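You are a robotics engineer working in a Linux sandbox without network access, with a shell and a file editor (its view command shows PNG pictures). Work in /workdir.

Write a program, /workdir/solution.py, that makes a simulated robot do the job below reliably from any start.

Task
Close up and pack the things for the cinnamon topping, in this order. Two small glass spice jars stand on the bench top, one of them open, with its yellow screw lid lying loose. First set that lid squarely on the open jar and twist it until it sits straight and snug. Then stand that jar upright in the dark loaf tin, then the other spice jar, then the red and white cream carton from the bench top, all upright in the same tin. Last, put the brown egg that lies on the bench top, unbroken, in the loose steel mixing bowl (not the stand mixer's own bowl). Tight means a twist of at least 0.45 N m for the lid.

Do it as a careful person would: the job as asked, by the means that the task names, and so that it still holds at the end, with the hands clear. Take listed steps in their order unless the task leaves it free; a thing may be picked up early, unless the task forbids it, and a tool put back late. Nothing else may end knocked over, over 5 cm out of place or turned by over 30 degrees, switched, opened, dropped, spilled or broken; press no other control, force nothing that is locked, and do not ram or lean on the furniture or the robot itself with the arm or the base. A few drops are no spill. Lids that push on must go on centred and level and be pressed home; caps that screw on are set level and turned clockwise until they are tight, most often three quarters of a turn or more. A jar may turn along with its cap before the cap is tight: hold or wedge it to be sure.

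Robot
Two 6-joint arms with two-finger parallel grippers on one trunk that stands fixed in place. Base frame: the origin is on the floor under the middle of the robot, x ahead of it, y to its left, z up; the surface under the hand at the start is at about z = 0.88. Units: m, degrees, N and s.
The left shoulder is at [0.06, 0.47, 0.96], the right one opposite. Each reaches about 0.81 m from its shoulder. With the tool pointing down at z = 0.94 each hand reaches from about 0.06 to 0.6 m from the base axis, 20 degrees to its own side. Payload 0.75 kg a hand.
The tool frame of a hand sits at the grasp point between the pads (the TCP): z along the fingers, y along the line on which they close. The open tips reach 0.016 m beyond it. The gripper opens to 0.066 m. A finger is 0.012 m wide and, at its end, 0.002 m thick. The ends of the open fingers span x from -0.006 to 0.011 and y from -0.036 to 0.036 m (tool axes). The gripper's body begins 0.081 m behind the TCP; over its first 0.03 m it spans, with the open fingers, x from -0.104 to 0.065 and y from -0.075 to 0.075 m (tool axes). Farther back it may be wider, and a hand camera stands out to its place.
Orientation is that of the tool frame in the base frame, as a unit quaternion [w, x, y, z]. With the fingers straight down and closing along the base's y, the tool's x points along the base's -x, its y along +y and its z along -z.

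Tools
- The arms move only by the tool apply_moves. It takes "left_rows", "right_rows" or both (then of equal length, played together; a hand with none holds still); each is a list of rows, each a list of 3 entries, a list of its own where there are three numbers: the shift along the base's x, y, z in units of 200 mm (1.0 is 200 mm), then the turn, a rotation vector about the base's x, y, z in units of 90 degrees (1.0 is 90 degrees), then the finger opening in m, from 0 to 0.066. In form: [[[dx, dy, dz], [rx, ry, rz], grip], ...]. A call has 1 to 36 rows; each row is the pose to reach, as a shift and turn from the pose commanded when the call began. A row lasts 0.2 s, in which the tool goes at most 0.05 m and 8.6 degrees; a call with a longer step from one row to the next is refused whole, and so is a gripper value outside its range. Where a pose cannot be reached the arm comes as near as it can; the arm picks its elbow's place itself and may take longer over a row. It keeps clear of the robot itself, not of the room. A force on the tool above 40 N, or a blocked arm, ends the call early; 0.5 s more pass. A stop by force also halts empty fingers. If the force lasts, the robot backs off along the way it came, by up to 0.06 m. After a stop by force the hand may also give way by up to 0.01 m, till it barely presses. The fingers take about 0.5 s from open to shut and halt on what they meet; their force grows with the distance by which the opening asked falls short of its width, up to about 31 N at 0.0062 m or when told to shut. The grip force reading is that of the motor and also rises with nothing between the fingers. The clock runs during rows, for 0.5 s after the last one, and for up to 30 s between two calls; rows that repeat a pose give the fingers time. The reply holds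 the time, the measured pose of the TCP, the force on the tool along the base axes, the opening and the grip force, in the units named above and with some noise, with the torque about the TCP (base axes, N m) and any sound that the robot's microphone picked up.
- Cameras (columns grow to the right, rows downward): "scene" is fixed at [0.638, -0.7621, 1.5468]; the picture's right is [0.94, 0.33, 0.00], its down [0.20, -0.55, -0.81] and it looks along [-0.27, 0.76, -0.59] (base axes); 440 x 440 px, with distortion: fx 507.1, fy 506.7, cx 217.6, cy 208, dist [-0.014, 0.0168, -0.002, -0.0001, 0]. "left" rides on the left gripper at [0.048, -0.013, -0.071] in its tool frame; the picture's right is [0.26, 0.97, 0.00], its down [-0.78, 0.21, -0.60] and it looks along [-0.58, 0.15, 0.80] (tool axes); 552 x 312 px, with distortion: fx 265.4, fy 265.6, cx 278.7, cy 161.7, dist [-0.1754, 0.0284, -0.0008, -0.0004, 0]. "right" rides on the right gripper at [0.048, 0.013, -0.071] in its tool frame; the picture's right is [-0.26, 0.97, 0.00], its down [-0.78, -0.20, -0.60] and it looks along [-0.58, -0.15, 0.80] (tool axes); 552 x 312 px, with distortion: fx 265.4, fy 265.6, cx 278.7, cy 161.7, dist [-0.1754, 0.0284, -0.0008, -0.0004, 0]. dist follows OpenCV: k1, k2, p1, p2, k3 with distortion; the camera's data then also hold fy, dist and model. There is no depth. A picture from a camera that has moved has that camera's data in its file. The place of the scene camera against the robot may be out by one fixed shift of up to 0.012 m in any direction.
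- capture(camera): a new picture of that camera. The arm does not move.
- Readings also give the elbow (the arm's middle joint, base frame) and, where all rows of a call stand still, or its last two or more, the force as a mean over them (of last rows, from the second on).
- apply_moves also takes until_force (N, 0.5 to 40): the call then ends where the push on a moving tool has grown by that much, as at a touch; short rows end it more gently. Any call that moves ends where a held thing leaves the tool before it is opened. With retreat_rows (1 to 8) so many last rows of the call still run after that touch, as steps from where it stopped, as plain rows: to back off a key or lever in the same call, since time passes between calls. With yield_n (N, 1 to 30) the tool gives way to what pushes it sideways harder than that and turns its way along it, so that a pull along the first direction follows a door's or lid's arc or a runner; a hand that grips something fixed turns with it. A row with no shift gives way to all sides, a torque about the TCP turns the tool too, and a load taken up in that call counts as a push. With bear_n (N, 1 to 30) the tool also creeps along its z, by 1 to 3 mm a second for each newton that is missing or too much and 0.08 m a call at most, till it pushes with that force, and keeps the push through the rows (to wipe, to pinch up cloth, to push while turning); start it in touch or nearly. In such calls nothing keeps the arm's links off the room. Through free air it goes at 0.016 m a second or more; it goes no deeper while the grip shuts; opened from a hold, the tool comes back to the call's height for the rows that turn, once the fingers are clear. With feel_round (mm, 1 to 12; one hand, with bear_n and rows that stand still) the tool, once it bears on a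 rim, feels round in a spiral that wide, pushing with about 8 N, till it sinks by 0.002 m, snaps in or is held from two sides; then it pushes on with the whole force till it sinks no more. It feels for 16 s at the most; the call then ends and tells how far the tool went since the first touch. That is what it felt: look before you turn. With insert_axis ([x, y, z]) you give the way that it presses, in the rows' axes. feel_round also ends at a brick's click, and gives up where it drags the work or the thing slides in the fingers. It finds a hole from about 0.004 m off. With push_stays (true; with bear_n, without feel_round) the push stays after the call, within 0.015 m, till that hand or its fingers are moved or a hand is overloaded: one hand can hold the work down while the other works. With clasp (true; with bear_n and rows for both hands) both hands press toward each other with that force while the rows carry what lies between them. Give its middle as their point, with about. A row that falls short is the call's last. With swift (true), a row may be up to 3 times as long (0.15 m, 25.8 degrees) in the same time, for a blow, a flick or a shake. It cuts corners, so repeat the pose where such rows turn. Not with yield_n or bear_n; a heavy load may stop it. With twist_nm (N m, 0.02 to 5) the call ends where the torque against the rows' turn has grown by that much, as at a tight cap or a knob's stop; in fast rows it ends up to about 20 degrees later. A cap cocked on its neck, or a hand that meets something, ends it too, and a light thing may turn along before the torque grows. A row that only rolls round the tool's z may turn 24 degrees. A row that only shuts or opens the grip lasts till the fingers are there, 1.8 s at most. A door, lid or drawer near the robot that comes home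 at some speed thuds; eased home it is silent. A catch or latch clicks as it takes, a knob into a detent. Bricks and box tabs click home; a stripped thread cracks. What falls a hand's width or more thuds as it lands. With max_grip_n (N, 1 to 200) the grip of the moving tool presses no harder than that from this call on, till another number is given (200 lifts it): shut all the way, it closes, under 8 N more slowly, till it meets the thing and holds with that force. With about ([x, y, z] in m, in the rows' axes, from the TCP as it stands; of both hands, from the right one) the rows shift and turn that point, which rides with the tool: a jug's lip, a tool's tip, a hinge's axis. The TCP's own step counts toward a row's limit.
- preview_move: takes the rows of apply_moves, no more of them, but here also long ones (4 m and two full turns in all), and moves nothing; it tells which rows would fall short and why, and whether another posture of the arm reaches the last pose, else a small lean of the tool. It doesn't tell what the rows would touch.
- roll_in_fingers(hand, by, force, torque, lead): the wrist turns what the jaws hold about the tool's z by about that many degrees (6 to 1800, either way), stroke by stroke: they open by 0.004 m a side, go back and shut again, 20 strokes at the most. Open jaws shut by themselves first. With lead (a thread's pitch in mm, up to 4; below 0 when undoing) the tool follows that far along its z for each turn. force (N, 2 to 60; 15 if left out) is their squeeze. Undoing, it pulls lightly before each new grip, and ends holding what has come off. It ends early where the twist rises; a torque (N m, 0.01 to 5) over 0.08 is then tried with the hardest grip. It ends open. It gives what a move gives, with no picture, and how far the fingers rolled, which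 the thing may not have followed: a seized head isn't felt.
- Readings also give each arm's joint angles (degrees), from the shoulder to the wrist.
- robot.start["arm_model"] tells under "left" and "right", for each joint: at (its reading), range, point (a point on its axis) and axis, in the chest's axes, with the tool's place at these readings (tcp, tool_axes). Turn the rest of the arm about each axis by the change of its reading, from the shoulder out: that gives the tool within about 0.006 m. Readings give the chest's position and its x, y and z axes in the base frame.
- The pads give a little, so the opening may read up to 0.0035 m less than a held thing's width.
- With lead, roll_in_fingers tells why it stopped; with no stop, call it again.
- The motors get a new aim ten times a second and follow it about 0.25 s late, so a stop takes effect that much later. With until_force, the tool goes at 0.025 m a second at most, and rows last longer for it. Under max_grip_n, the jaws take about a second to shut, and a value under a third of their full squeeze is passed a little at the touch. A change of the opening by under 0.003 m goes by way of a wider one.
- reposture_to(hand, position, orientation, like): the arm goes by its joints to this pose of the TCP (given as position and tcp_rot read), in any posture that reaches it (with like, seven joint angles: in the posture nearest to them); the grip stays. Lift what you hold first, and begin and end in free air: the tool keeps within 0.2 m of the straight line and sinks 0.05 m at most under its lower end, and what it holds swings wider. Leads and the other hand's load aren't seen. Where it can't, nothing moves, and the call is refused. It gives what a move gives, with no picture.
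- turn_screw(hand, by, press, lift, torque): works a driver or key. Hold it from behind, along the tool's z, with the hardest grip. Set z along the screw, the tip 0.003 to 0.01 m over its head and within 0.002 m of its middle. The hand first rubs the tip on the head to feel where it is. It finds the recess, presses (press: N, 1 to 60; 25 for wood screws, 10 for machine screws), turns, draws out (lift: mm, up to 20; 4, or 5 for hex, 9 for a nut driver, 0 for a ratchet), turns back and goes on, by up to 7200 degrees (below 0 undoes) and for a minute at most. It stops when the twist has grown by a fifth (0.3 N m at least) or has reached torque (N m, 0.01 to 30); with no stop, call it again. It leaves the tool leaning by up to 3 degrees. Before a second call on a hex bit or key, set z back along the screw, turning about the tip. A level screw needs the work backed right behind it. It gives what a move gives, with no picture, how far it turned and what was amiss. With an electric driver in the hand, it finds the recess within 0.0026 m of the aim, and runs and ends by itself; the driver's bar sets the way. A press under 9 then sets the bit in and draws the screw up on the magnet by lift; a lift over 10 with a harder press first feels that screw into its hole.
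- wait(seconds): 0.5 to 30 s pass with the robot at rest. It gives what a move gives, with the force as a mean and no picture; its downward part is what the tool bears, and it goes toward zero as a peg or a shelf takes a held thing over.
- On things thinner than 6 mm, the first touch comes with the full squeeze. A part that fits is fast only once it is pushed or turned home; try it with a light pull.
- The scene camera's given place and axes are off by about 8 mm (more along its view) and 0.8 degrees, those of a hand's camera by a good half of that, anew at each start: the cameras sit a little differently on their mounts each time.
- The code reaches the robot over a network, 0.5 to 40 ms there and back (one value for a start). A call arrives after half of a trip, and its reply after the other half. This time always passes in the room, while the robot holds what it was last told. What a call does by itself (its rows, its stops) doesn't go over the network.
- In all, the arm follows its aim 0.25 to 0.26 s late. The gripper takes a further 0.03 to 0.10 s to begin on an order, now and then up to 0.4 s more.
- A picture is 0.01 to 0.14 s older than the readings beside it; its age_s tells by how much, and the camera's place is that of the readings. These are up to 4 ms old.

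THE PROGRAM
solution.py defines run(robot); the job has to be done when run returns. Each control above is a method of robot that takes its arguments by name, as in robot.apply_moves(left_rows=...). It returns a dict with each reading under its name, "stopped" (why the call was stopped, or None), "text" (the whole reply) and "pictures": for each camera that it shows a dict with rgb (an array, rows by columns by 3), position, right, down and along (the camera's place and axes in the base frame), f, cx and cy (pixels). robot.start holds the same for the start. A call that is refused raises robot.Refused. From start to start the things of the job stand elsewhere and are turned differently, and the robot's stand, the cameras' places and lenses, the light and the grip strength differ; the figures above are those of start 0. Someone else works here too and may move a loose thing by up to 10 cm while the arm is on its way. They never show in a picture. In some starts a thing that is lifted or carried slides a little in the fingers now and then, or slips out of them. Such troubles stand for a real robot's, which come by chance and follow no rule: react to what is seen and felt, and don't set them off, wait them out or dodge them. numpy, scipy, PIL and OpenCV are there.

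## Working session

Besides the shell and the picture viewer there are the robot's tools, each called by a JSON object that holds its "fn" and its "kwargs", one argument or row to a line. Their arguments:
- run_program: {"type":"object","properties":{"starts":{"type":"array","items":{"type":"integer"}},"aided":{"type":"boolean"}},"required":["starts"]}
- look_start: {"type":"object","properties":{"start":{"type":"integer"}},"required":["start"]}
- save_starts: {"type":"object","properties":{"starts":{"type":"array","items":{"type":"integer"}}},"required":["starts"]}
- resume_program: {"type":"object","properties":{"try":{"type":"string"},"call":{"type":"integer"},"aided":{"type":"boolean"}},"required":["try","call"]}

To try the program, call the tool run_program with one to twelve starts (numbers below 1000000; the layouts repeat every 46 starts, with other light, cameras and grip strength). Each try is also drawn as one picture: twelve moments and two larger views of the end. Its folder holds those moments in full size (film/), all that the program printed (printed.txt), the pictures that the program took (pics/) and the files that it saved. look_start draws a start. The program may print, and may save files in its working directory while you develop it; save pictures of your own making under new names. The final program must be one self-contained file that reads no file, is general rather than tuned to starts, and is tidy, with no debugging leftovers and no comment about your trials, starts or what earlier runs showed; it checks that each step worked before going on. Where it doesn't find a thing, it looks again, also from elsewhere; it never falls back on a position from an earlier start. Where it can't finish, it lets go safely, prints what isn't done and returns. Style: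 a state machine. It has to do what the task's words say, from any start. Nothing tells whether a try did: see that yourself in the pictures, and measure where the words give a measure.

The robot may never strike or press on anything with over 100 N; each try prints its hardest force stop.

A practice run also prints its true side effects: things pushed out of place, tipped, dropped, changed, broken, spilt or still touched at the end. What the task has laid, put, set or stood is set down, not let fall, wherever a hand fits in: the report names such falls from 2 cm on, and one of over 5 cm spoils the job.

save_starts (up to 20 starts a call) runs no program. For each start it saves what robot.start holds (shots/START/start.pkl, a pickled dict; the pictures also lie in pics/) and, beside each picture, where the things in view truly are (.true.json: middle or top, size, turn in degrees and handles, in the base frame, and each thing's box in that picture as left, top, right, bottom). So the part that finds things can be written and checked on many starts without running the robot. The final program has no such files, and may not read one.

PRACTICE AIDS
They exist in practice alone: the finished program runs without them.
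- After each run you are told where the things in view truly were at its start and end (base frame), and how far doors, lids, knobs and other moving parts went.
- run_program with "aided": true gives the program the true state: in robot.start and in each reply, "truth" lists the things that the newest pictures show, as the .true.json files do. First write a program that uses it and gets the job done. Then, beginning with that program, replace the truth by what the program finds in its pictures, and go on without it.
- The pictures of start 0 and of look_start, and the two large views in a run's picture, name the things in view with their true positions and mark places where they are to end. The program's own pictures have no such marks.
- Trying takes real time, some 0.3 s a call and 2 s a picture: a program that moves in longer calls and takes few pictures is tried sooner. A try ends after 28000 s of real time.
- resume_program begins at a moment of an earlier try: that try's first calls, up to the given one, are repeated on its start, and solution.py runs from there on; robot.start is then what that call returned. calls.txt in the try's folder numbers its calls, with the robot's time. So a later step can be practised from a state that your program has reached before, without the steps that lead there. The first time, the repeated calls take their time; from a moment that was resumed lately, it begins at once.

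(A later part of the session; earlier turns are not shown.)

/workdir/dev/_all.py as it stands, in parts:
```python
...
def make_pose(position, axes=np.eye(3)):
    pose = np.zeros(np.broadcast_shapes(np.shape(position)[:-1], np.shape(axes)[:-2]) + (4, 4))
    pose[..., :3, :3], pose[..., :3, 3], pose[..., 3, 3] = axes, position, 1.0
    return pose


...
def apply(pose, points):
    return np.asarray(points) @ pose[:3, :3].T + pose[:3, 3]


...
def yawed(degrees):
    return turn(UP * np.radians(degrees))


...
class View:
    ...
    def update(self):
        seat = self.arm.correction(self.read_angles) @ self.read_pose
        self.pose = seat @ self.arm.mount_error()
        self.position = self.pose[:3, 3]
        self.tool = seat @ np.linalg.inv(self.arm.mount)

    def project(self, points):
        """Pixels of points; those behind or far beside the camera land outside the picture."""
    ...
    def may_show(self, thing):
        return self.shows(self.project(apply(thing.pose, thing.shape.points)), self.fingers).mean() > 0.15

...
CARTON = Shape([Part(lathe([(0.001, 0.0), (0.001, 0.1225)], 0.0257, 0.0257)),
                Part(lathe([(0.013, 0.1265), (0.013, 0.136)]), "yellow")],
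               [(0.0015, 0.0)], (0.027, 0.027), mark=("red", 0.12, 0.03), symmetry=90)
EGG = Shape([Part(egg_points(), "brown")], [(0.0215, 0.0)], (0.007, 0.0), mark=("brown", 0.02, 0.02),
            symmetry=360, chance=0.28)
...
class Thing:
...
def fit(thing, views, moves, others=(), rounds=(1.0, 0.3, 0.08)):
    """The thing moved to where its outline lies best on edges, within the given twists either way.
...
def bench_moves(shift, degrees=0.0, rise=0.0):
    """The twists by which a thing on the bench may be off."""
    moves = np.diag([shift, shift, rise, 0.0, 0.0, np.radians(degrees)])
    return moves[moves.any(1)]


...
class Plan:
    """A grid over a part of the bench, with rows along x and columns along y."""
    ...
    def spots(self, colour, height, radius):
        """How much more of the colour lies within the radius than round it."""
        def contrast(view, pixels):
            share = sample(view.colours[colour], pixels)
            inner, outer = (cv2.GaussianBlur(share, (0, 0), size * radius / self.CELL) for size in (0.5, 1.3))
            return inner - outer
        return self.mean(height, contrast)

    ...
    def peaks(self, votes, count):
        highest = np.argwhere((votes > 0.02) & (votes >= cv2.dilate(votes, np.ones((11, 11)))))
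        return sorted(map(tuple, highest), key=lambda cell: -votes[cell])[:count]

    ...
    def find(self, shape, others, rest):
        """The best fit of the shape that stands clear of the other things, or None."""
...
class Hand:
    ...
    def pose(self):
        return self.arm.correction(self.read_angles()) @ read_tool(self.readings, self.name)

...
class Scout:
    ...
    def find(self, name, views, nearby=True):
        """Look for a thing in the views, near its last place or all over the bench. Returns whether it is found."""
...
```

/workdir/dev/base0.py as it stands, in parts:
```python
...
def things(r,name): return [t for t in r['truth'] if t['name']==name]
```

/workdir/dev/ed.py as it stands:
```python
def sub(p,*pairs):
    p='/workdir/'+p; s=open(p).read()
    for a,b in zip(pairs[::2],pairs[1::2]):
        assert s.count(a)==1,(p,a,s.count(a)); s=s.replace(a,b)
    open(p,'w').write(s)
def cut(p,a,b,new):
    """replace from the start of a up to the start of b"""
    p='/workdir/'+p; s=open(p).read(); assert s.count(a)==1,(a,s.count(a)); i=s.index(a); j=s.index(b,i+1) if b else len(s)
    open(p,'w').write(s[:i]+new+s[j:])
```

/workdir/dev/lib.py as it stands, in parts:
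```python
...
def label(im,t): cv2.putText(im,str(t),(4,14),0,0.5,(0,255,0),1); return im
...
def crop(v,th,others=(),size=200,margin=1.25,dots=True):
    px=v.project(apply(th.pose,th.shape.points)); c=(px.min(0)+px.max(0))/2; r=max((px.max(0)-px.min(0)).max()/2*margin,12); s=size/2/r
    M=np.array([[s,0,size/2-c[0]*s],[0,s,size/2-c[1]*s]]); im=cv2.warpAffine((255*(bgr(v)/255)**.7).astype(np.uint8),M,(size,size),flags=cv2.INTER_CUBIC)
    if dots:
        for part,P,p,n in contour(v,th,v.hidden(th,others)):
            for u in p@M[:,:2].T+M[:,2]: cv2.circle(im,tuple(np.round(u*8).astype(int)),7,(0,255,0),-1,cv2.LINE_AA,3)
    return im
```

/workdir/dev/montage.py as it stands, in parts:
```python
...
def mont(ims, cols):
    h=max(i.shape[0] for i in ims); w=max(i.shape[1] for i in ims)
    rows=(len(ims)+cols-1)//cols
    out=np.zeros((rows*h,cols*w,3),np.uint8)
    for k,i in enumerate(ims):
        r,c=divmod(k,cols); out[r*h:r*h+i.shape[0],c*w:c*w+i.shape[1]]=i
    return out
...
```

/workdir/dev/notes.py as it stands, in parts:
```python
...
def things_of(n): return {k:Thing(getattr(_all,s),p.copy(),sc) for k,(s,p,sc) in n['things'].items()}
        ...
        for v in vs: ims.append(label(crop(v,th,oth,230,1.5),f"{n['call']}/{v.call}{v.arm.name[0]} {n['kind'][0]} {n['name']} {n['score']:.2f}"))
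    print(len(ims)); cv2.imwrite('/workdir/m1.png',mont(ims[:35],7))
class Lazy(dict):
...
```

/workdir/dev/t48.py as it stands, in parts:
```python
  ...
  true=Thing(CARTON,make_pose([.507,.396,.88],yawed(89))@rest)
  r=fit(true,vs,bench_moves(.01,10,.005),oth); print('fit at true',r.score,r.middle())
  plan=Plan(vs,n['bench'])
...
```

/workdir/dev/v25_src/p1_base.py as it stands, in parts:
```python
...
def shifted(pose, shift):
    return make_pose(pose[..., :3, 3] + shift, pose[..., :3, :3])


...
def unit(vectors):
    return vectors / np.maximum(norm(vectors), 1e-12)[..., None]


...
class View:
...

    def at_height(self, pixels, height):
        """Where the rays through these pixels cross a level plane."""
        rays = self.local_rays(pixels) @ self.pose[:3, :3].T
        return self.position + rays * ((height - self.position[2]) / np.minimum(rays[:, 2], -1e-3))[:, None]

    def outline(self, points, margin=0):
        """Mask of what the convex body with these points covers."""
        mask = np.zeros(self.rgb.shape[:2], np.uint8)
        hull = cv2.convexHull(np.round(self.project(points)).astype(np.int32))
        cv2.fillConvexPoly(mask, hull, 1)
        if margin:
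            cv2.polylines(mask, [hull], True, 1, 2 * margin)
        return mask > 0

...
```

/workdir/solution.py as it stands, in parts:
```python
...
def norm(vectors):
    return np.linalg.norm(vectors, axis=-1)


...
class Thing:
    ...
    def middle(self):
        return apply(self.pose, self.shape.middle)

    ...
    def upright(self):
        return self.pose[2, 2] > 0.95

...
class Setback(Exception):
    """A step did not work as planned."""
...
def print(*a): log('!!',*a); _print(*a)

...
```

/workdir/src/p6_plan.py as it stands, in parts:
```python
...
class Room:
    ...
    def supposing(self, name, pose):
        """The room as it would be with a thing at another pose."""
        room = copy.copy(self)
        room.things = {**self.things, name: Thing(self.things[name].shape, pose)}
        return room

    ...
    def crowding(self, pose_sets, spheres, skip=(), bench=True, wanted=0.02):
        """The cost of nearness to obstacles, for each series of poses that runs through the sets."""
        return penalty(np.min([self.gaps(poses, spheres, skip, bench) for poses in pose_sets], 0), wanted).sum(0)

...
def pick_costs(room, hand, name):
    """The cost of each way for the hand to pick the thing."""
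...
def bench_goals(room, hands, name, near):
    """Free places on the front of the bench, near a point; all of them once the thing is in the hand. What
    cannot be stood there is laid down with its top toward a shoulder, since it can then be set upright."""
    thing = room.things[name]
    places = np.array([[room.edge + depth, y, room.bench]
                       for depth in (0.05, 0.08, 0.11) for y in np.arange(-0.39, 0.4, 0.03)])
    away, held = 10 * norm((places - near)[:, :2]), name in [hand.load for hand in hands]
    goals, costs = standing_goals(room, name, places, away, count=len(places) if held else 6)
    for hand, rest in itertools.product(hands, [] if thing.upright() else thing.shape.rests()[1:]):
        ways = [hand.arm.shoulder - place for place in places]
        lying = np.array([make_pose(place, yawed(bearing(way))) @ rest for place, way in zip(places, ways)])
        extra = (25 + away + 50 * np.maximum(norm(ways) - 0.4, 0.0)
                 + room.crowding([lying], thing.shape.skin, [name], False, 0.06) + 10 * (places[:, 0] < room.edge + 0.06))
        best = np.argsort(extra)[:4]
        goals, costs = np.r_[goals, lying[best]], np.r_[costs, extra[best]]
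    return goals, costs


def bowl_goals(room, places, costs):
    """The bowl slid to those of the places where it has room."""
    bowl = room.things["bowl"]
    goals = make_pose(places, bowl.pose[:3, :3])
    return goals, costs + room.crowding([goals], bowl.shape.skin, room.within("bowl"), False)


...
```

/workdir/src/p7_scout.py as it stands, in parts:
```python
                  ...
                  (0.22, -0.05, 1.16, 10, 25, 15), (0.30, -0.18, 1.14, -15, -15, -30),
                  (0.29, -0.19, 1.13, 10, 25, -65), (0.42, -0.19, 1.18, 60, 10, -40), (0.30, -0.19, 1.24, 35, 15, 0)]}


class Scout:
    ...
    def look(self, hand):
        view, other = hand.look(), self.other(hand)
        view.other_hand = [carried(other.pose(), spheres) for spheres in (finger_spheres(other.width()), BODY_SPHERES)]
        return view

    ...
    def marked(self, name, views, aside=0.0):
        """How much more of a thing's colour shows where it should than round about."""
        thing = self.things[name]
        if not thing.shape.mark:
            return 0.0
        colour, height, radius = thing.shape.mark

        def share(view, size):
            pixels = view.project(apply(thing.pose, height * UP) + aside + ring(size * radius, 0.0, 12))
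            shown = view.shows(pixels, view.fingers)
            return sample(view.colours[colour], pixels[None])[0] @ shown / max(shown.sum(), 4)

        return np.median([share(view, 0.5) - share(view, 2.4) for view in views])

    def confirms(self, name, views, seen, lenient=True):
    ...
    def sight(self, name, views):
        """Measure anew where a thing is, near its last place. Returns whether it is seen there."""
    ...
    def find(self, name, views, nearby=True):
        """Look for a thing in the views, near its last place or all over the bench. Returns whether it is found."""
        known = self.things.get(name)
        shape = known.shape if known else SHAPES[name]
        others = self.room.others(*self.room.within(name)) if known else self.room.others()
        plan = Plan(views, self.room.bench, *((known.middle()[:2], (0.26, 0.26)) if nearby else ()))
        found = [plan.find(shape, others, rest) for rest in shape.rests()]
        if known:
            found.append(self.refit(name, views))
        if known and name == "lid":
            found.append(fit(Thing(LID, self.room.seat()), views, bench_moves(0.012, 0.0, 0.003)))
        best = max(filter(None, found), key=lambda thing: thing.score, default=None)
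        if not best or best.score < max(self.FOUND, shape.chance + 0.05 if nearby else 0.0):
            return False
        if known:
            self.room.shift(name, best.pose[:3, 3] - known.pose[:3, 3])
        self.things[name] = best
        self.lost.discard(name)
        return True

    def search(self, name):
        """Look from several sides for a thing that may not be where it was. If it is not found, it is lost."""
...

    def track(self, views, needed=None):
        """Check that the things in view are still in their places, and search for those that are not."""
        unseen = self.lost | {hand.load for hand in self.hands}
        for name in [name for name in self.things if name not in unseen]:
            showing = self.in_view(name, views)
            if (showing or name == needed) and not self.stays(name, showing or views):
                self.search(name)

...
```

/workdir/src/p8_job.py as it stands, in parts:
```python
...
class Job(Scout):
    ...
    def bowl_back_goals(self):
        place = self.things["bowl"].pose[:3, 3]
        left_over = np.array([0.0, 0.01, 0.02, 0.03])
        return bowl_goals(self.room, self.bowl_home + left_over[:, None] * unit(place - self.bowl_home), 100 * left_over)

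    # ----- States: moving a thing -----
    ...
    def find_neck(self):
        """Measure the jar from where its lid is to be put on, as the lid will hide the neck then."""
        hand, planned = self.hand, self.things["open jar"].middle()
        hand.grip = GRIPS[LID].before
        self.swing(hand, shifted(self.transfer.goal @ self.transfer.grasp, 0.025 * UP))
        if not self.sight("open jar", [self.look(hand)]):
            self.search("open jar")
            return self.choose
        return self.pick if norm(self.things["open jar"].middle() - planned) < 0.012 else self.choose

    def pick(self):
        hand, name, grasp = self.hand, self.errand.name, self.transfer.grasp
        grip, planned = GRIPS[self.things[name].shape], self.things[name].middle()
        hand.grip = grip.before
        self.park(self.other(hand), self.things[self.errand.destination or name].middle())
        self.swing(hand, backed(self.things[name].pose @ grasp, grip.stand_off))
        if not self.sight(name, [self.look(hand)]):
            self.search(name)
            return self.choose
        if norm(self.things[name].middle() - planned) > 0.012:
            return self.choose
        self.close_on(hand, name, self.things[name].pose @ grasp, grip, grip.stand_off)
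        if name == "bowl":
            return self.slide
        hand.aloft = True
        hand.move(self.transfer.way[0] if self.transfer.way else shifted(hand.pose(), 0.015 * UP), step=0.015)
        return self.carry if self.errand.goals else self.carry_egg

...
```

```bash
cd /workdir; python3 - <<'E'
import sys; sys.path.insert(0,'dev')
from ed import *
sub('src/p7_scout.py','''        return np.median([share(view, 0.5) - share(view, 2.4) for view in views])
''','''        return max(np.median([share(view, 0.5) - share(view, 2.4) for view in views]), 0.0)
''',
'''    def track(self, views, needed=None):''','''    def spot(self, hand, name):
        """Measure a thing from where the hand is, or else search for it. Returns whether it was in its place."""
        there = self.sight(name, [self.look(hand)])
        if not there:
            self.search(name)
        return there

    def track(self, views, needed=None):''')
cut('src/p7_scout.py','        best = max(filter(None, found)','        if known:\n            self.room.shift','''        least = max(self.FOUND, shape.chance + 0.05 if nearby else 0.0)
        found = [thing for thing in found if thing and thing.score > least + (0.0 if thing.upright() else 0.1)]
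        if not found:
            return False
        best = max(found, key=lambda thing: thing.score)
''')
sub('src/p8_job.py','''        if not self.sight("open jar", [self.look(hand)]):
            self.search("open jar")
            return self.choose
        return self.pick if norm(self.things["open jar"].middle() - planned) < 0.012 else self.choose
''','''        as_planned = self.spot(hand, "open jar") and norm(self.things["open jar"].middle() - planned) < 0.012
        return self.pick if as_planned else self.choose
''','''        if not self.sight(name, [self.look(hand)]):
            self.search(name)
            return self.choose
        if norm(self.things[name].middle() - planned) > 0.012:
''','''        if not self.spot(hand, name) or norm(self.things[name].middle() - planned) > 0.012:
''','''        if not self.sight("open jar", [self.look(hand)]):
            raise Setback("the jar is not where it was")
''','''        if not self.spot(hand, "open jar"):
            return self.choose
''')
E
dev/b.sh final; awk 'length>120{print FILENAME":"FNR": "$0}' src/*.py; python3 - <<'E'
import re,ast,collections
s=open('/workdir/solution.py').read(); t=ast.parse(s)
names=[n.name for n in ast.walk(t) if isinstance(n,(ast.FunctionDef,ast.ClassDef))]+[x.id for n in ast.walk(t) if isinstance(n,ast.Assign) for tg in n.targets for x in ast.walk(tg) if isinstance(x,ast.Name) and x.id.isupper()]
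attrs=[x.attr for n in ast.walk(t) if isinstance(n,ast.Assign) for tg in n.targets for x in ast.walk(tg) if isinstance(x,ast.Attribute)]
print([n for n in set(names+attrs) if len(re.findall(r'\b'+n+r'\b',s))<2])
E
```

```text
src/p3_shapes.py:70: BOWL_PROFILE = [(0.0, 0.002), (0.038, 0.002), (0.059, 0.019), (0.076, 0.044), (0.086, 0.072), (0.09, 0.093), (0.094, 0.093)]
src/p4_vision.py:173:         return [[make_pose(self.cells[cell] - axes @ (mark * [1, 1, 0]), axes) @ rest for axes in turns for mark in marks]
src/p6_plan.py:235:     corners = [[], [shifted(middle, [start[0, 3] - end[0, 3], 0, 0])], [shifted(middle, [0, start[1, 3] - end[1, 3], 0])]]
src/p6_plan.py:308:     places = np.array([[room.edge + depth, y, room.bench] for depth in (0.036, 0.044) for y in np.arange(-0.3, 0.05, 0.015)])
src/p6_plan.py:327:                  + room.crowding([lying], thing.shape.skin, [name], False, 0.06) + 10 * (places[:, 0] < room.edge + 0.06))
src/p6_plan.py:348:     return goals[best], costs[best] + [pick_costs(room.supposing("bowl", goal), hand, "egg").min() for goal in goals[best]]
src/p7_scout.py:74:         aside = np.array([(0, 0, 0, 0, 0, 0), (0.02, -0.02, 0.02, 15, -10, 0), (0.02, 0.02, 0, -15, -5, 0)])[self.tours % 3]
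src/p8_job.py:157:         return bowl_goals(self.room, self.bowl_home + left_over[:, None] * unit(place - self.bowl_home), 100 * left_over)
['at_height']
```

```bash
cd /workdir; python3 - <<'E'
import sys; sys.path.insert(0,'dev')
from ed import *
cut('src/p1_base.py','    def at_height(','    def outline(','')
sub('src/p3_shapes.py','(0.086, 0.072), (0.09, 0.093), (0.094, 0.093)]','(0.086, 0.072),\n                (0.09, 0.093), (0.094, 0.093)]')
sub('src/p4_vision.py','''@ rest for axes in turns for mark in marks]
''','''@ rest
                 for axes in turns for mark in marks]
''')
sub('src/p6_plan.py','''    corners = [[], [shifted(middle, [start[0, 3] - end[0, 3], 0, 0])], [shifted(middle, [0, start[1, 3] - end[1, 3], 0])]]
''','''    corners = [[]] + [[shifted(middle, (start - end)[:3, 3] * axis)] for axis in np.eye(3)[:2]]
''','''    places = np.array([[room.edge + depth, y, room.bench] for depth in (0.036, 0.044) for y in np.arange(-0.3, 0.05, 0.015)])
''','''    places = np.array([[room.edge + depth, y, room.bench]
                       for depth in (0.036, 0.044) for y in np.arange(-0.3, 0.05, 0.015)])
''','''        extra = (25 + away + 50 * np.maximum(norm(ways) - 0.4, 0.0)
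                 + room.crowding([lying], thing.shape.skin, [name], False, 0.06) + 10 * (places[:, 0] < room.edge + 0.06))
''','''        extra = (25 + away + 50 * np.maximum(norm(ways) - 0.4, 0.0) + 10 * (places[:, 0] < room.edge + 0.06)
                 + room.crowding([lying], thing.shape.skin, [name], False, 0.06))
''','''    return goals[best], costs[best] + [pick_costs(room.supposing("bowl", goal), hand, "egg").min() for goal in goals[best]]
''','''    egg_costs = [pick_costs(room.supposing("bowl", goal), hand, "egg").min() for goal in goals[best]]
    return goals[best], costs[best] + egg_costs
''')
sub('src/p7_scout.py','''        aside = np.array([(0, 0, 0, 0, 0, 0), (0.02, -0.02, 0.02, 15, -10, 0), (0.02, 0.02, 0, -15, -5, 0)])[self.tours % 3]
''','''        aside = TOUR_CHANGES[self.tours % len(TOUR_CHANGES)]
''','''(0.30, -0.19, 1.24, 35, 15, 0)]}
''','''(0.30, -0.19, 1.24, 35, 15, 0)]}
TOUR_CHANGES = np.array([(0, 0, 0, 0, 0, 0), (0.02, -0.02, 0.02, 15, -10, 0), (0.02, 0.02, 0, -15, -5, 0)])
''')
sub('src/p8_job.py','''        place = self.things["bowl"].pose[:3, 3]
        left_over = np.array([0.0, 0.01, 0.02, 0.03])
        return bowl_goals(self.room, self.bowl_home + left_over[:, None] * unit(place - self.bowl_home), 100 * left_over)
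''','''        way_out = unit(self.things["bowl"].pose[:3, 3] - self.bowl_home)
        left_over = np.array([0.0, 0.01, 0.02, 0.03])
        return bowl_goals(self.room, self.bowl_home + left_over[:, None] * way_out, 100 * left_over)
''')
E
dev/b.sh; awk 'length>120{print FILENAME":"FNR": "$0}' src/*.py; rm -rf dev/v30_src; cp -r src dev/v30_src
```

```text
(no output)
```

{"fn": "run_program", "kwargs": {
  "starts": [32,33,46,48,50,52,53,56,58,62,65,71],
  "aided": true
}}

```text
start 32: the program ran to its end; ended at 404 s after 219 calls; force stops 0; side effects: none; picture: runs/031_start32/film.png
truly, at the start (base frame, m): spice jar middle [0.352, -0.143, 0.93], turned 167.0 degrees; tin top [0.49, 0.05, 0.884], turned -90.0 degrees; spice jar middle [0.331, 0.269, 0.93], turned 86.0 degrees; single cream carton middle [0.484, 0.41, 0.946], turned -126.0 degrees; egg middle [0.406, -0.202, 0.9], turned -67.0 degrees; lid middle [0.331, 0.269, 0.974], turned 86.0 degrees; lid middle [0.36, -0.07, 0.889], turned -90.0 degrees; loaf tin middle [0.49, 0.05, 0.915], turned -90.0 degrees; lid middle [0.484, 0.41, 1.011], turned -126.0 degrees; steel mixing bowl middle [0.606, -0.232, 0.927], turned 107.0 degrees
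truly, at the end (base frame, m): spice jar middle [0.501, -0.016, 0.934], turned 153.0 degrees; tin top [0.49, 0.05, 0.884], turned -90.0 degrees; spice jar middle [0.494, 0.041, 0.934], turned 72.0 degrees; single cream carton middle [0.492, 0.115, 0.95], turned -172.0 degrees; egg middle [0.603, -0.231, 0.904], turned 83.0 degrees; lid middle [0.492, 0.115, 1.015], turned -172.0 degrees; steel mixing bowl middle [0.606, -0.232, 0.927], turned 107.0 degrees; lid middle [0.494, 0.041, 0.978], turned 72.0 degrees
truly, parts that move: top steel cabinet drawer slides from 0 (shut) to 475 (open) mm: 0 at the start, 0 to 0 on the way, 0 at the end; second steel cabinet drawer slides from 0 (shut) to 475 (open) mm: 0 at the start, 0 to 0 on the way, 0 at the end; stand mixer beater turns from 0 (shut) to 180 (open) degrees: 0 at the start, 0 to 0 on the way, 0 at the end; stand mixer head turns from 0 (shut) to 50 (open) degrees: -0 at the start, -0 to -0 on the way, -0 at the end
The job is done.

start 33: the program ran to its end; ended at 471 s after 259 calls; force stops 0; side effects: none; picture: runs/031_start33/film.png
truly, at the start (base frame, m): spice jar middle [0.33, -0.06, 0.93], turned 179.0 degrees; spice jar middle [0.309, 0.227, 0.93], turned -13.0 degrees; single cream carton middle [0.307, 0.309, 0.946], turned -91.0 degrees; egg middle [0.463, -0.251, 0.899], turned 19.0 degrees; lid middle [0.309, 0.227, 0.974], turned -13.0 degrees; lid middle [0.307, 0.309, 1.011], turned -91.0 degrees; lid middle [0.31, -0.12, 0.889], turned -90.0 degrees; loaf tin middle [0.44, 0.0, 0.915], turned -90.0 degrees; raw bun middle [0.616, 0.08, 0.902]
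truly, at the end (base frame, m): spice jar middle [0.444, -0.071, 0.934], turned -176.0 degrees; tin top [0.44, 0.0, 0.884], turned -90.0 degrees; spice jar middle [0.443, -0.011, 0.934], turned -103.0 degrees; single cream carton middle [0.442, 0.064, 0.95], turned -90.0 degrees; lid middle [0.442, 0.064, 1.015], turned -90.0 degrees; lid middle [0.444, -0.071, 0.979], turned 1.0 degrees
truly, parts that move: top steel cabinet drawer slides from 0 (shut) to 475 (open) mm: 0 at the start, 0 to 0 on the way, 0 at the end; second steel cabinet drawer slides from 0 (shut) to 475 (open) mm: 0 at the start, 0 to 0 on the way, 0 at the end; stand mixer beater turns from 0 (shut) to 180 (open) degrees: 0 at the start, 0 to 0 on the way, 0 at the end; right bench fridge door turns from 0 (shut) to 105 (open) degrees: 0 at the start, 0 to 0 on the way, 0 at the end
Setback in carry: the carton has slid in the fingers
The job is done.

start 46: the program ran to its end; ended at 241 s after 127 calls; force stops 0; side effects: none; picture: runs/031_start46/film.png
truly, at the start (base frame, m): spice jar middle [0.4, -0.166, 0.93], turned 113.0 degrees; tin top [0.416, 0.02, 0.884], turned 93.0 degrees; spice jar middle [0.299, 0.19, 0.93], turned 9.0 degrees; single cream carton middle [0.435, 0.357, 0.946], turned -38.0 degrees; egg middle [0.285, -0.323, 0.899], turned 34.0 degrees; bowl top [0.661, -0.28, 0.884], turned -158.0 degrees; lid middle [0.299, 0.19, 0.974], turned 9.0 degrees; lid middle [0.31, -0.12, 0.889], turned -90.0 degrees; loaf tin middle [0.416, 0.02, 0.915], turned 93.0 degrees; lid middle [0.435, 0.357, 1.011], turned -38.0 degrees; raw bun middle [0.616, 0.08, 0.902]; steel mixing bowl middle [0.661, -0.28, 0.927], turned -158.0 degrees
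truly, at the end (base frame, m): spice jar middle [0.3, -0.019, 0.93], turned 136.0 degrees; tin top [0.416, 0.02, 0.884], turned 93.0 degrees; spice jar middle [0.299, 0.19, 0.93], turned 9.0 degrees; single cream carton middle [0.435, 0.357, 0.946], turned -38.0 degrees; egg middle [0.285, -0.323, 0.899], turned 34.0 degrees; bowl top [0.661, -0.28, 0.884], turned -158.0 degrees; lid middle [0.435, 0.357, 1.011], turned -38.0 degrees; lid middle [0.299, 0.19, 0.974], turned 9.0 degrees; lid middle [0.34, -0.035, 0.889], turned -155.0 degrees
truly, parts that move: second steel cabinet drawer slides from 0 (shut) to 475 (open) mm: 0 at the start, 0 to 0 on the way, 0 at the end; top steel cabinet drawer slides from 0 (shut) to 475 (open) mm: 0 at the start, 0 to 0 on the way, 0 at the end
Setback in carry: the open jar has slid in the fingers
Setback in choose: there is no way to move the lid
Setback in choose: there is no way to move the lid
Setback in choose: there is no way to move the lid
Setback in choose: there is no way to move the lid
Setback in choose: there is no way to move the lid
Setback in choose: there is no way to move the lid
Setback in choose: there is no way to move the lid
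Setback in choose: there is no way to move the lid
Not done: screw the lid on tight; stand the open jar in the tin; stand the other jar in the tin; stand the carton in the tin; put the egg in the bowl

start 48: the program ran to its end; ended at 429 s after 240 calls; force stops 0; side effects: none; picture: runs/031_start48/film.png
truly, at the start (base frame, m): spice jar middle [0.386, -0.049, 0.93], turned -70.0 degrees; tin top [0.417, 0.143, 0.884], turned -95.0 degrees; spice jar middle [0.294, 0.373, 0.93], turned -116.0 degrees; single cream carton middle [0.402, 0.339, 0.946], turned -178.0 degrees; egg middle [0.421, -0.27, 0.899], turned 144.0 degrees; lid middle [0.31, -0.02, 0.889], turned -90.0 degrees; lid middle [0.402, 0.339, 1.011], turned -178.0 degrees; lid middle [0.294, 0.373, 0.974], turned -116.0 degrees; loaf tin middle [0.417, 0.143, 0.915], turned -95.0 degrees; steel mixing bowl middle [0.623, -0.192, 0.927], turned -50.0 degrees; raw bun middle [0.616, 0.18, 0.902]
truly, at the end (base frame, m): spice jar middle [0.413, 0.076, 0.934], turned -81.0 degrees; tin top [0.417, 0.143, 0.884], turned -95.0 degrees; spice jar middle [0.419, 0.132, 0.934], turned -150.0 degrees; single cream carton middle [0.425, 0.21, 0.95], turned 175.0 degrees; egg middle [0.614, -0.189, 0.904], turned -86.0 degrees; lid middle [0.425, 0.21, 1.015], turned 175.0 degrees; lid middle [0.419, 0.132, 0.978], turned -150.0 degrees; loaf tin middle [0.417, 0.143, 0.915], turned -95.0 degrees; lid middle [0.413, 0.076, 0.979], turned 1.0 degrees; baking tray middle [0.384, -0.653, 0.893], turned -82.0 degrees; stiff baking liner middle [0.384, -0.653, 0.882], turned -82.0 degrees; raw bun middle [0.62, 0.365, 0.905]
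truly, parts that move: top steel cabinet drawer slides from 0 (shut) to 475 (open) mm: 0 at the start, 0 to 0 on the way, 0 at the end; second steel cabinet drawer slides from 0 (shut) to 475 (open) mm: 0 at the start, 0 to 0 on the way, 0 at the end; right bench fridge door turns from 0 (shut) to 105 (open) degrees: 0 at the start, 0 to 0 on the way, 0 at the end; stand mixer beater turns from 0 (shut) to 180 (open) degrees: 0 at the start, 0 to 0 on the way, 0 at the end; dial turns from 0 (shut) to 355 (open) degrees: 0 at the start, 0 to 0 on the way, 0 at the end
The job is done.

start 50: the program ran to its end; ended at 462 s after 260 calls; force stops 0; side effects: none; picture: runs/031_start50/film.png
truly, at the start (base frame, m): spice jar middle [0.406, -0.211, 0.93], turned 83.0 degrees; tin top [0.44, 0.05, 0.884], turned -90.0 degrees; spice jar middle [0.316, 0.168, 0.93], turned -139.0 degrees; single cream carton middle [0.373, 0.26, 0.946], turned 4.0 degrees; egg middle [0.524, -0.385, 0.9], turned 165.0 degrees; lid middle [0.373, 0.26, 1.011], turned 4.0 degrees; lid middle [0.31, -0.07, 0.889], turned -90.0 degrees; lid middle [0.316, 0.168, 0.974], turned -139.0 degrees; loaf tin middle [0.44, 0.05, 0.915], turned -90.0 degrees; stand mixer beater middle [0.7, 0.54, 1.011], turned to 0.0 degrees (shut 0.0, open 180.0); mixer bowl middle [0.7, 0.522, 0.996], turned -90.0 degrees; raw bun middle [0.62, 0.315, 0.905]; steel mixing bowl middle [0.674, -0.231, 0.927], turned -82.0 degrees
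truly, at the end (base frame, m): spice jar middle [0.444, -0.019, 0.934], turned 115.0 degrees; tin top [0.44, 0.05, 0.884], turned -90.0 degrees; spice jar middle [0.444, 0.04, 0.934], turned -167.0 degrees; single cream carton middle [0.441, 0.113, 0.95], turned 1.0 degrees; egg middle [0.668, -0.237, 0.903], turned -107.0 degrees; lid middle [0.441, 0.113, 1.015], turned 1.0 degrees; lid middle [0.444, 0.04, 0.978], turned -167.0 degrees; lid middle [0.444, -0.019, 0.979], turned 22.0 degrees; baking tray middle [0.384, -0.703, 0.893], turned -82.0 degrees
truly, parts that move: stand mixer beater turns from 0 (shut) to 180 (open) degrees: 0 at the start, 0 to 0 on the way, 0 at the end; top steel cabinet drawer slides from 0 (shut) to 475 (open) mm: 0 at the start, 0 to 0 on the way, 0 at the end; second steel cabinet drawer slides from 0 (shut) to 475 (open) mm: 0 at the start, 0 to 0 on the way, 0 at the end; dial turns from 0 (shut) to 355 (open) degrees: 0 at the start, 0 to 0 on the way, 0 at the end
The job is done.

start 52: the program ran to its end; ended at 281 s after 105 calls; force stops 0; side effects: none; picture: runs/031_start52/film.png
truly, at the start (base frame, m): spice jar middle [0.273, -0.133, 0.93], turned 174.0 degrees; tin top [0.427, 0.105, 0.884], turned -93.0 degrees; spice jar middle [0.289, 0.227, 0.93], turned -7.0 degrees; single cream carton middle [0.402, 0.346, 0.946], turned -38.0 degrees; egg middle [0.268, -0.345, 0.899], turned -45.0 degrees; bowl top [0.638, -0.232, 0.884], turned 31.0 degrees; lid middle [0.289, 0.227, 0.974], turned -7.0 degrees; lid middle [0.31, -0.07, 0.889], turned -90.0 degrees; loaf tin middle [0.427, 0.105, 0.915], turned -93.0 degrees; lid middle [0.402, 0.346, 1.011], turned -38.0 degrees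; raw bun middle [0.616, 0.13, 0.902]
truly, at the end (base frame, m): spice jar middle [0.273, -0.133, 0.93], turned 174.0 degrees; tin top [0.427, 0.105, 0.884], turned -93.0 degrees; spice jar middle [0.289, 0.227, 0.93], turned -7.0 degrees; single cream carton middle [0.402, 0.346, 0.946], turned -38.0 degrees; egg middle [0.268, -0.345, 0.899], turned -45.0 degrees; bowl top [0.638, -0.232, 0.884], turned 31.0 degrees; lid middle [0.402, 0.346, 1.011], turned -38.0 degrees; lid middle [0.289, 0.227, 0.974], turned -7.0 degrees; loaf tin middle [0.427, 0.105, 0.915], turned -93.0 degrees; lid middle [0.31, -0.07, 0.889], turned -90.0 degrees; baking tray middle [0.384, -0.703, 0.893], turned -82.0 degrees; stiff baking liner middle [0.384, -0.703, 0.882], turned -82.0 degrees; raw bun middle [0.62, 0.315, 0.905]
Setback in survey: not seen: egg
Setback in survey: not seen: egg
Setback in survey: not seen: egg
Not done: screw the lid on tight; stand the open jar in the tin; stand the other jar in the tin; stand the carton in the tin; put the egg in the bowl

start 53: the program ran to its end; ended at 478 s after 268 calls; force stops 0; side effects: none; picture: runs/031_start53/film.png
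truly, at the start (base frame, m): spice jar middle [0.546, -0.276, 0.93], turned 94.0 degrees; tin top [0.468, -0.034, 0.884], turned 88.0 degrees; spice jar middle [0.352, 0.054, 0.93], turned -147.0 degrees; single cream carton middle [0.339, 0.185, 0.946], turned 106.0 degrees; egg middle [0.379, -0.316, 0.899], turned 15.0 degrees; lid middle [0.36, -0.17, 0.889], turned -90.0 degrees; lid middle [0.339, 0.185, 1.011], turned 106.0 degrees; lid middle [0.352, 0.054, 0.974], turned -147.0 degrees; loaf tin middle [0.468, -0.034, 0.915], turned 88.0 degrees
truly, at the end (base frame, m): spice jar middle [0.468, -0.104, 0.934], turned 130.0 degrees; tin top [0.468, -0.034, 0.884], turned 88.0 degrees; spice jar middle [0.465, -0.031, 0.934], turned -178.0 degrees; single cream carton middle [0.469, 0.031, 0.95], turned 87.0 degrees; egg middle [0.7, -0.173, 0.903], turned 76.0 degrees; lid middle [0.468, -0.104, 0.979], turned 19.0 degrees; lid middle [0.469, 0.031, 1.015], turned 87.0 degrees; lid middle [0.465, -0.031, 0.978], turned -178.0 degrees
truly, parts that move: top steel cabinet drawer slides from 0 (shut) to 475 (open) mm: 0 at the start, 0 to 0 on the way, 0 at the end; second steel cabinet drawer slides from 0 (shut) to 475 (open) mm: 0 at the start, 0 to 0 on the way, 0 at the end
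The job is done.

start 56: the program ran to its end; ended at 495 s after 273 calls; force stops 0; side effects: none; picture: runs/031_start56/film.png
truly, at the start (base frame, m): spice jar middle [0.447, -0.194, 0.93], turned -153.0 degrees; tin top [0.466, 0.089, 0.884], turned 179.0 degrees; spice jar middle [0.387, 0.358, 0.93], turned -6.0 degrees; single cream carton middle [0.49, 0.413, 0.946], turned -41.0 degrees; egg middle [0.492, -0.254, 0.9], turned -20.0 degrees; lid middle [0.41, -0.07, 0.889], turned -90.0 degrees; loaf tin middle [0.466, 0.089, 0.915], turned 179.0 degrees; lid middle [0.387, 0.358, 0.974], turned -6.0 degrees; lid middle [0.49, 0.413, 1.011], turned -41.0 degrees
truly, at the end (base frame, m): spice jar middle [0.54, 0.085, 0.934], turned -80.0 degrees; tin top [0.466, 0.089, 0.884], turned 179.0 degrees; spice jar middle [0.475, 0.087, 0.934], turned -37.0 degrees; single cream carton middle [0.398, 0.088, 0.95], turned -93.0 degrees; lid middle [0.398, 0.088, 1.015], turned -93.0 degrees; lid middle [0.475, 0.087, 0.978], turned -37.0 degrees; loaf tin middle [0.466, 0.089, 0.915], turned 179.0 degrees; lid middle [0.54, 0.085, 0.979], turned 54.0 degrees
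truly, parts that move: top steel cabinet drawer slides from 0 (shut) to 475 (open) mm: 0 at the start, 0 to 0 on the way, 0 at the end; second steel cabinet drawer slides from 0 (shut) to 475 (open) mm: 0 at the start, 0 to 0 on the way, 0 at the end; right bench fridge door turns from 0 (shut) to 105 (open) degrees: 0 at the start, 0 to 0 on the way, 0 at the end; stand mixer beater turns from 0 (shut) to 180 (open) degrees: 0 at the start, 0 to 0 on the way, 0 at the end; stand mixer head turns from 0 (shut) to 50 (open) degrees: -0 at the start, -0 to -0 on the way, -0 at the end; dial turns from 0 (shut) to 355 (open) degrees: 0 at the start, 0 to 0 on the way, 0 at the end
The job is done.

start 58: the program ran to its end; ended at 482 s after 260 calls; force stops 0; side effects: none; picture: runs/031_start58/film.png
truly, at the start (base frame, m): spice jar middle [0.371, -0.206, 0.93], turned 178.0 degrees; tin top [0.49, 0.05, 0.884], turned -90.0 degrees; spice jar middle [0.383, 0.272, 0.93], turned -43.0 degrees; single cream carton middle [0.485, 0.329, 0.946], turned 167.0 degrees; egg middle [0.586, -0.346, 0.9], turned 76.0 degrees; lid middle [0.485, 0.329, 1.011], turned 167.0 degrees; lid middle [0.383, 0.272, 0.974], turned -43.0 degrees; lid middle [0.36, -0.07, 0.889], turned -90.0 degrees; loaf tin middle [0.49, 0.05, 0.915], turned -90.0 degrees
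truly, at the end (base frame, m): spice jar middle [0.492, -0.027, 0.934], turned 154.0 degrees; spice jar middle [0.492, 0.044, 0.934], turned -58.0 degrees; single cream carton middle [0.49, 0.117, 0.95], turned 90.0 degrees; egg middle [0.725, -0.183, 0.903], turned 102.0 degrees; lid middle [0.49, 0.117, 1.015], turned 90.0 degrees; lid middle [0.492, 0.044, 0.978], turned -58.0 degrees
truly, parts that move: top steel cabinet drawer slides from 0 (shut) to 475 (open) mm: 0 at the start, 0 to 0 on the way, 0 at the end; second steel cabinet drawer slides from 0 (shut) to 475 (open) mm: 0 at the start, 0 to 0 on the way, 0 at the end; stand mixer beater turns from 0 (shut) to 180 (open) degrees: 0 at the start, 0 to 0 on the way, 0 at the end
The job is done.

start 62: the program ran to its end; ended at 546 s after 288 calls; force stops 0; side effects: none; picture: runs/031_start62/film.png
truly, at the start (base frame, m): spice jar middle [0.335, -0.213, 0.93], turned 139.0 degrees; tin top [0.49, 0.1, 0.884], turned -90.0 degrees; spice jar middle [0.346, 0.22, 0.93], turned -171.0 degrees; single cream carton middle [0.46, 0.419, 0.946], turned 85.0 degrees; egg middle [0.479, -0.124, 0.899], turned 16.0 degrees; lid middle [0.346, 0.22, 0.974], turned -171.0 degrees; lid middle [0.36, -0.02, 0.889], turned -90.0 degrees; loaf tin middle [0.49, 0.1, 0.915], turned -90.0 degrees; lid middle [0.46, 0.419, 1.011], turned 85.0 degrees
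truly, at the end (base frame, m): spice jar middle [0.494, 0.029, 0.934], turned 134.0 degrees; tin top [0.49, 0.1, 0.884], turned -90.0 degrees; spice jar middle [0.491, 0.091, 0.934], turned 172.0 degrees; single cream carton middle [0.494, 0.172, 0.95], turned 91.0 degrees; egg middle [0.671, -0.202, 0.904], turned 91.0 degrees; lid middle [0.494, 0.172, 1.015], turned 91.0 degrees; lid middle [0.491, 0.091, 0.978], turned 172.0 degrees; baking tray middle [0.434, -0.653, 0.893], turned -82.0 degrees; stiff baking liner middle [0.434, -0.653, 0.882], turned -82.0 degrees; loaf tin middle [0.49, 0.1, 0.915], turned -90.0 degrees; lid middle [0.494, 0.029, 0.979], turned -9.0 degrees
truly, parts that move: top steel cabinet drawer slides from 0 (shut) to 475 (open) mm: 0 at the start, 0 to 0 on the way, 0 at the end; second steel cabinet drawer slides from 0 (shut) to 475 (open) mm: 0 at the start, 0 to 0 on the way, 0 at the end; stand mixer beater turns from 0 (shut) to 180 (open) degrees: 0 at the start, 0 to 0 on the way, 0 at the end; stand mixer head turns from 0 (shut) to 50 (open) degrees: -0 at the start, -0 to -0 on the way, -0 at the end; dial turns from 0 (shut) to 355 (open) degrees: 0 at the start, 0 to 0 on the way, 0 at the end
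Setback in pick: the right arm was stopped: stopped in row 8 (right hand): the held thing left the tool; the commanded pose is now the measured one
The job is done.

start 65: the program ran to its end; ended at 578 s after 305 calls; force stops 0; side effects: none; picture: runs/031_start65/film.png
truly, at the start (base frame, m): spice jar middle [0.288, -0.308, 0.93], turned 14.0 degrees; tin top [0.44, 0.0, 0.884], turned -90.0 degrees; spice jar middle [0.286, 0.065, 0.93], turned -156.0 degrees; single cream carton middle [0.347, 0.272, 0.946], turned -163.0 degrees; egg middle [0.3, -0.383, 0.899], turned -83.0 degrees; lid middle [0.347, 0.272, 1.011], turned -163.0 degrees; lid middle [0.31, -0.12, 0.889], turned -90.0 degrees; lid middle [0.286, 0.065, 0.974], turned -156.0 degrees; loaf tin middle [0.44, 0.0, 0.915], turned -90.0 degrees; stand mixer beater middle [0.7, 0.49, 1.011], turned to 0.0 degrees (shut 0.0, open 180.0); mixer bowl middle [0.7, 0.472, 0.996], turned -90.0 degrees; microwave power dial middle [0.645, 0.742, 1.074], turned to 180.0 degrees (shut 0.0, open 180.0)
truly, at the end (base frame, m): spice jar middle [0.442, -0.069, 0.934], turned 29.0 degrees; tin top [0.44, 0.0, 0.884], turned -90.0 degrees; spice jar middle [0.444, -0.01, 0.934], turned -161.0 degrees; single cream carton middle [0.444, 0.065, 0.95], turned -178.0 degrees; egg middle [0.677, -0.155, 0.904], turned -41.0 degrees; lid middle [0.442, -0.069, 0.979], turned -3.0 degrees; lid middle [0.444, 0.065, 1.015], turned -178.0 degrees; lid middle [0.444, -0.01, 0.978], turned -161.0 degrees
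truly, parts that move: stand mixer beater turns from 0 (shut) to 180 (open) degrees: 0 at the start, 0 to 0 on the way, 0 at the end; microwave power dial turns from 0 (shut) to 180 (open) degrees: 180 at the start, 180 to 180 on the way, 180 at the end; top steel cabinet drawer slides from 0 (shut) to 475 (open) mm: 0 at the start, 0 to 0 on the way, 0 at the end; second steel cabinet drawer slides from 0 (shut) to 475 (open) mm: 0 at the start, 0 to 0 on the way, 0 at the end; dry goods cupboard door turns from 0 (shut) to 108 (open) degrees: 0 at the start, 0 to 0 on the way, 0 at the end
Setback in survey: not seen: egg
Setback in carry: the open jar has slid in the fingers
The job is done.

start 71: the program ran to its end; ended at 583 s after 308 calls; force stops 0; side effects: none; picture: runs/031_start71/film.png
truly, at the start (base frame, m): spice jar middle [0.362, -0.108, 0.93], turned -106.0 degrees; tin top [0.49, 0.1, 0.884], turned -90.0 degrees; spice jar middle [0.383, 0.251, 0.93], turned 1.0 degrees; single cream carton middle [0.357, 0.437, 0.946], turned 66.0 degrees; egg middle [0.44, -0.196, 0.899], turned 127.0 degrees; bowl top [0.588, -0.176, 0.884], turned 168.0 degrees; lid middle [0.383, 0.251, 0.974], turned 1.0 degrees; lid middle [0.357, 0.437, 1.011], turned 66.0 degrees; lid middle [0.36, -0.02, 0.889], turned -90.0 degrees; loaf tin middle [0.49, 0.1, 0.915], turned -90.0 degrees; steel mixing bowl middle [0.588, -0.176, 0.927], turned 168.0 degrees; raw bun middle [0.666, 0.18, 0.902]
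truly, at the end (base frame, m): spice jar middle [0.493, 0.024, 0.934], turned -110.0 degrees; tin top [0.49, 0.1, 0.884], turned -90.0 degrees; spice jar middle [0.492, 0.092, 0.934], turned -13.0 degrees; single cream carton middle [0.492, 0.167, 0.95], turned -1.0 degrees; egg middle [0.576, -0.179, 0.903], turned -71.0 degrees; bowl top [0.588, -0.176, 0.884], turned 168.0 degrees; lid middle [0.492, 0.167, 1.015], turned -1.0 degrees; lid middle [0.492, 0.092, 0.978], turned -13.0 degrees; baking tray middle [0.434, -0.653, 0.893], turned -82.0 degrees; stiff baking liner middle [0.434, -0.653, 0.882], turned -82.0 degrees; loaf tin middle [0.49, 0.1, 0.915], turned -90.0 degrees
truly, parts that move: top steel cabinet drawer slides from 0 (shut) to 475 (open) mm: 0 at the start, 0 to 0 on the way, 0 at the end; second steel cabinet drawer slides from 0 (shut) to 475 (open) mm: 0 at the start, 0 to 0 on the way, 0 at the end
Setback in survey: not seen: carton
Setback in carry: there is no way to bring the lid to its place
Setback in carry: there is no way to bring the lid to its place
Setback in carry: there is no way to bring the lid to its place
Setback in carry: there is no way to bring the lid to its place
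Setback in carry: there is no way to bring the lid to its place
Setback in carry: there is no way to bring the lid to its place
The job is done.
```

```bash
cd /workdir; for s in 52 65 71; do grep -E "find |!!" runs/031_start$s/out.txt | head -24 | cut -c1-100 | grep -E "egg|carton|!!"; done; cd dev; cat > t51.py <<'E'
from notes import *
import _all
ims=[]
for run,name,shape,pos,yaw in (('031_start52','egg',EGG,(.268,-.345),-45),('031_start65','egg',EGG,(.3,-.383),-83),('031_start71','carton',CARTON,(.357,.437),66)):
    V=Lazy(run); D=V.D; vs=[V[c] for c in range(1,48) if D['calls'][c-1][0]=='capture']
    n=[n for n in D['notes'] if n['call']<=48][-1]; oth=[t for k,t in things_of(n).items() if k!=name]
    for h,e in n['errors'].items(): V.arms[h].errors=e
    for v in vs: v.update()
    r=fit(Thing(shape,make_pose([*pos,.88],yawed(yaw))),vs,bench_moves(.012,10,.005),oth); print(run,'fit at true',r.score,r.middle()*1000)
    plan=Plan(vs,.88); col,h,rad=shape.mark; votes=plan.spots(col,h,rad)
    print([(plan.cells[c][:2].round(2).tolist(),round(float(votes[c]),2)) for c in plan.peaks(votes,8)])
    f=plan.find(shape,oth,np.eye(4)); print(f and (f.middle(),f.score))
    sel=sorted([v for v in vs if v.may_show(r)],key=lambda v:norm(v.position-r.middle()))[:8]
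    ims+=[label(crop(v,r,oth,150,2.2),v.call) for v in sel]+[np.zeros((150,150,3),np.uint8)]*(8-len(sel))
    ims+=[cv2.cvtColor(cv2.warpAffine((255*v.colours[col]).astype(np.uint8),(lambda px:(lambda c,s:np.array([[s,0,75-c[0]*s],[0,s,75-c[1]*s]]))((px.min(0)+px.max(0))/2,75/max((px.max(0)-px.min(0)).max()/2*2.2,12)))(v.project(apply(r.pose,shape.points))),(150,150)),cv2.COLOR_GRAY2BGR) for v in sel]+[np.zeros((150,150,3),np.uint8)]*(8-len(sel))
cv2.imwrite('/workdir/m1.png',mont(ims,8))
E
python3 t51.py
```

```text
[47 100s]    find carton 22 [0.4006 0.348  0.8786] tilt0 s0.80
[47 100s]    find egg 22 NOT FOUND
[47 100s] !! Setback in survey: not seen: egg
[71 179s]    find carton 33 [0.4    0.3473 0.8789] tilt0 s0.81
[71 179s]    find egg 33 NOT FOUND
[71 179s] !! Setback in survey: not seen: egg
[105 281s]    find carton 49 [0.4006 0.3474 0.879 ] tilt0 s0.81
[105 281s]    find egg 49 NOT FOUND
[105 281s] !! Setback in survey: not seen: egg
[47 97s]    find carton 22 [0.354  0.2675 0.8822] tilt0 s0.82
[47 97s]    find egg 22 NOT FOUND
[47 97s] !! Setback in survey: not seen: egg
[71 176s]    find carton 33 [0.3538 0.2669 0.8829] tilt0 s0.83
[71 176s]    find egg 33 [ 0.2987 -0.3871  0.8818] tilt0 s0.49
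[81 220s] !! Setback in carry: the open jar has slid in the fingers
[305 578s] !! The job is done.
[47 100s]    find carton 22 NOT FOUND
[47 100s]    find egg 22 [ 0.4443 -0.1964  0.879 ] tilt0 s0.73
[47 100s] !! Setback in survey: not seen: carton
[71 182s]    find carton 33 [0.3507 0.4402 0.8814] tilt0 s0.78
[71 182s]    find egg 33 [ 0.4427 -0.1932  0.8785] tilt0 s0.86
[103 254s] !! Setback in carry: there is no way to bring the lid to its place
[105 254s] !! Setback in carry: there is no way to bring the lid to its place
[107 254s] !! Setback in carry: there is no way to bring the lid to its place
[109 254s] !! Setback in carry: there is no way to bring the lid to its place
[111 254s] !! Setback in carry: there is no way to bring the lid to its place
[113 254s] !! Setback in carry: there is no way to bring the lid to its place
[308 583s] !! The job is done.
031_start52 fit at true 0.2824191 [ 267.84 -341.17  903.37]
[([0.2800000011920929, -0.3400000035762787], 0.27), ([0.6600000262260437, -0.47999998927116394], 0.25), ([0.28999999165534973, 0.23999999463558197], 0.24), ([0.7400000095367432, -0.5400000214576721], 0.22), ([0.25999999046325684, -0.11999999731779099], 0.22), ([0.7900000214576721, -0.6100000143051147], 0.16), ([0.6399999856948853, -0.5899999737739563], 0.14), ([0.3400000035762787, -0.49000000953674316], 0.14)]
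(array([ 0.26, -0.34,  0.9 ]), np.float32(0.39792043))
031_start65 fit at true 0.18966928 [ 295.93 -391.55  904.2 ]
[([0.2800000011920929, -0.30000001192092896], 0.25), ([0.28999999165534973, -0.3700000047683716], 0.23), ([0.7799999713897705, -0.5600000023841858], 0.18), ([0.6600000262260437, -0.5400000214576721], 0.17), ([0.2800000011920929, 0.10000000149011612], 0.16), ([0.4699999988079071, -0.5299999713897705], 0.15), ([0.7400000095367432, -0.6000000238418579], 0.15), ([0.28999999165534973, -0.5600000023841858], 0.14)]
(array([ 0.3 , -0.39,  0.9 ]), np.float32(0.4344369))
031_start71 fit at true 0.6146601 [350.82 438.75 951.17]
[([0.3499999940395355, 0.41999998688697815], 0.27), ([0.5199999809265137, -0.3700000047683716], 0.14), ([0.2800000011920929, -0.38999998569488525], 0.13), ([0.6800000071525574, -0.3400000035762787], 0.12), ([0.4300000071525574, -0.3799999952316284], 0.12), ([0.2800000011920929, -0.4300000071525574], 0.11), ([0.7400000095367432, -0.47999998927116394], 0.11), ([0.5600000023841858, -0.36000001430511475], 0.1)]
(array([0.34, 0.43, 0.95]), np.float32(0.3259559))
```

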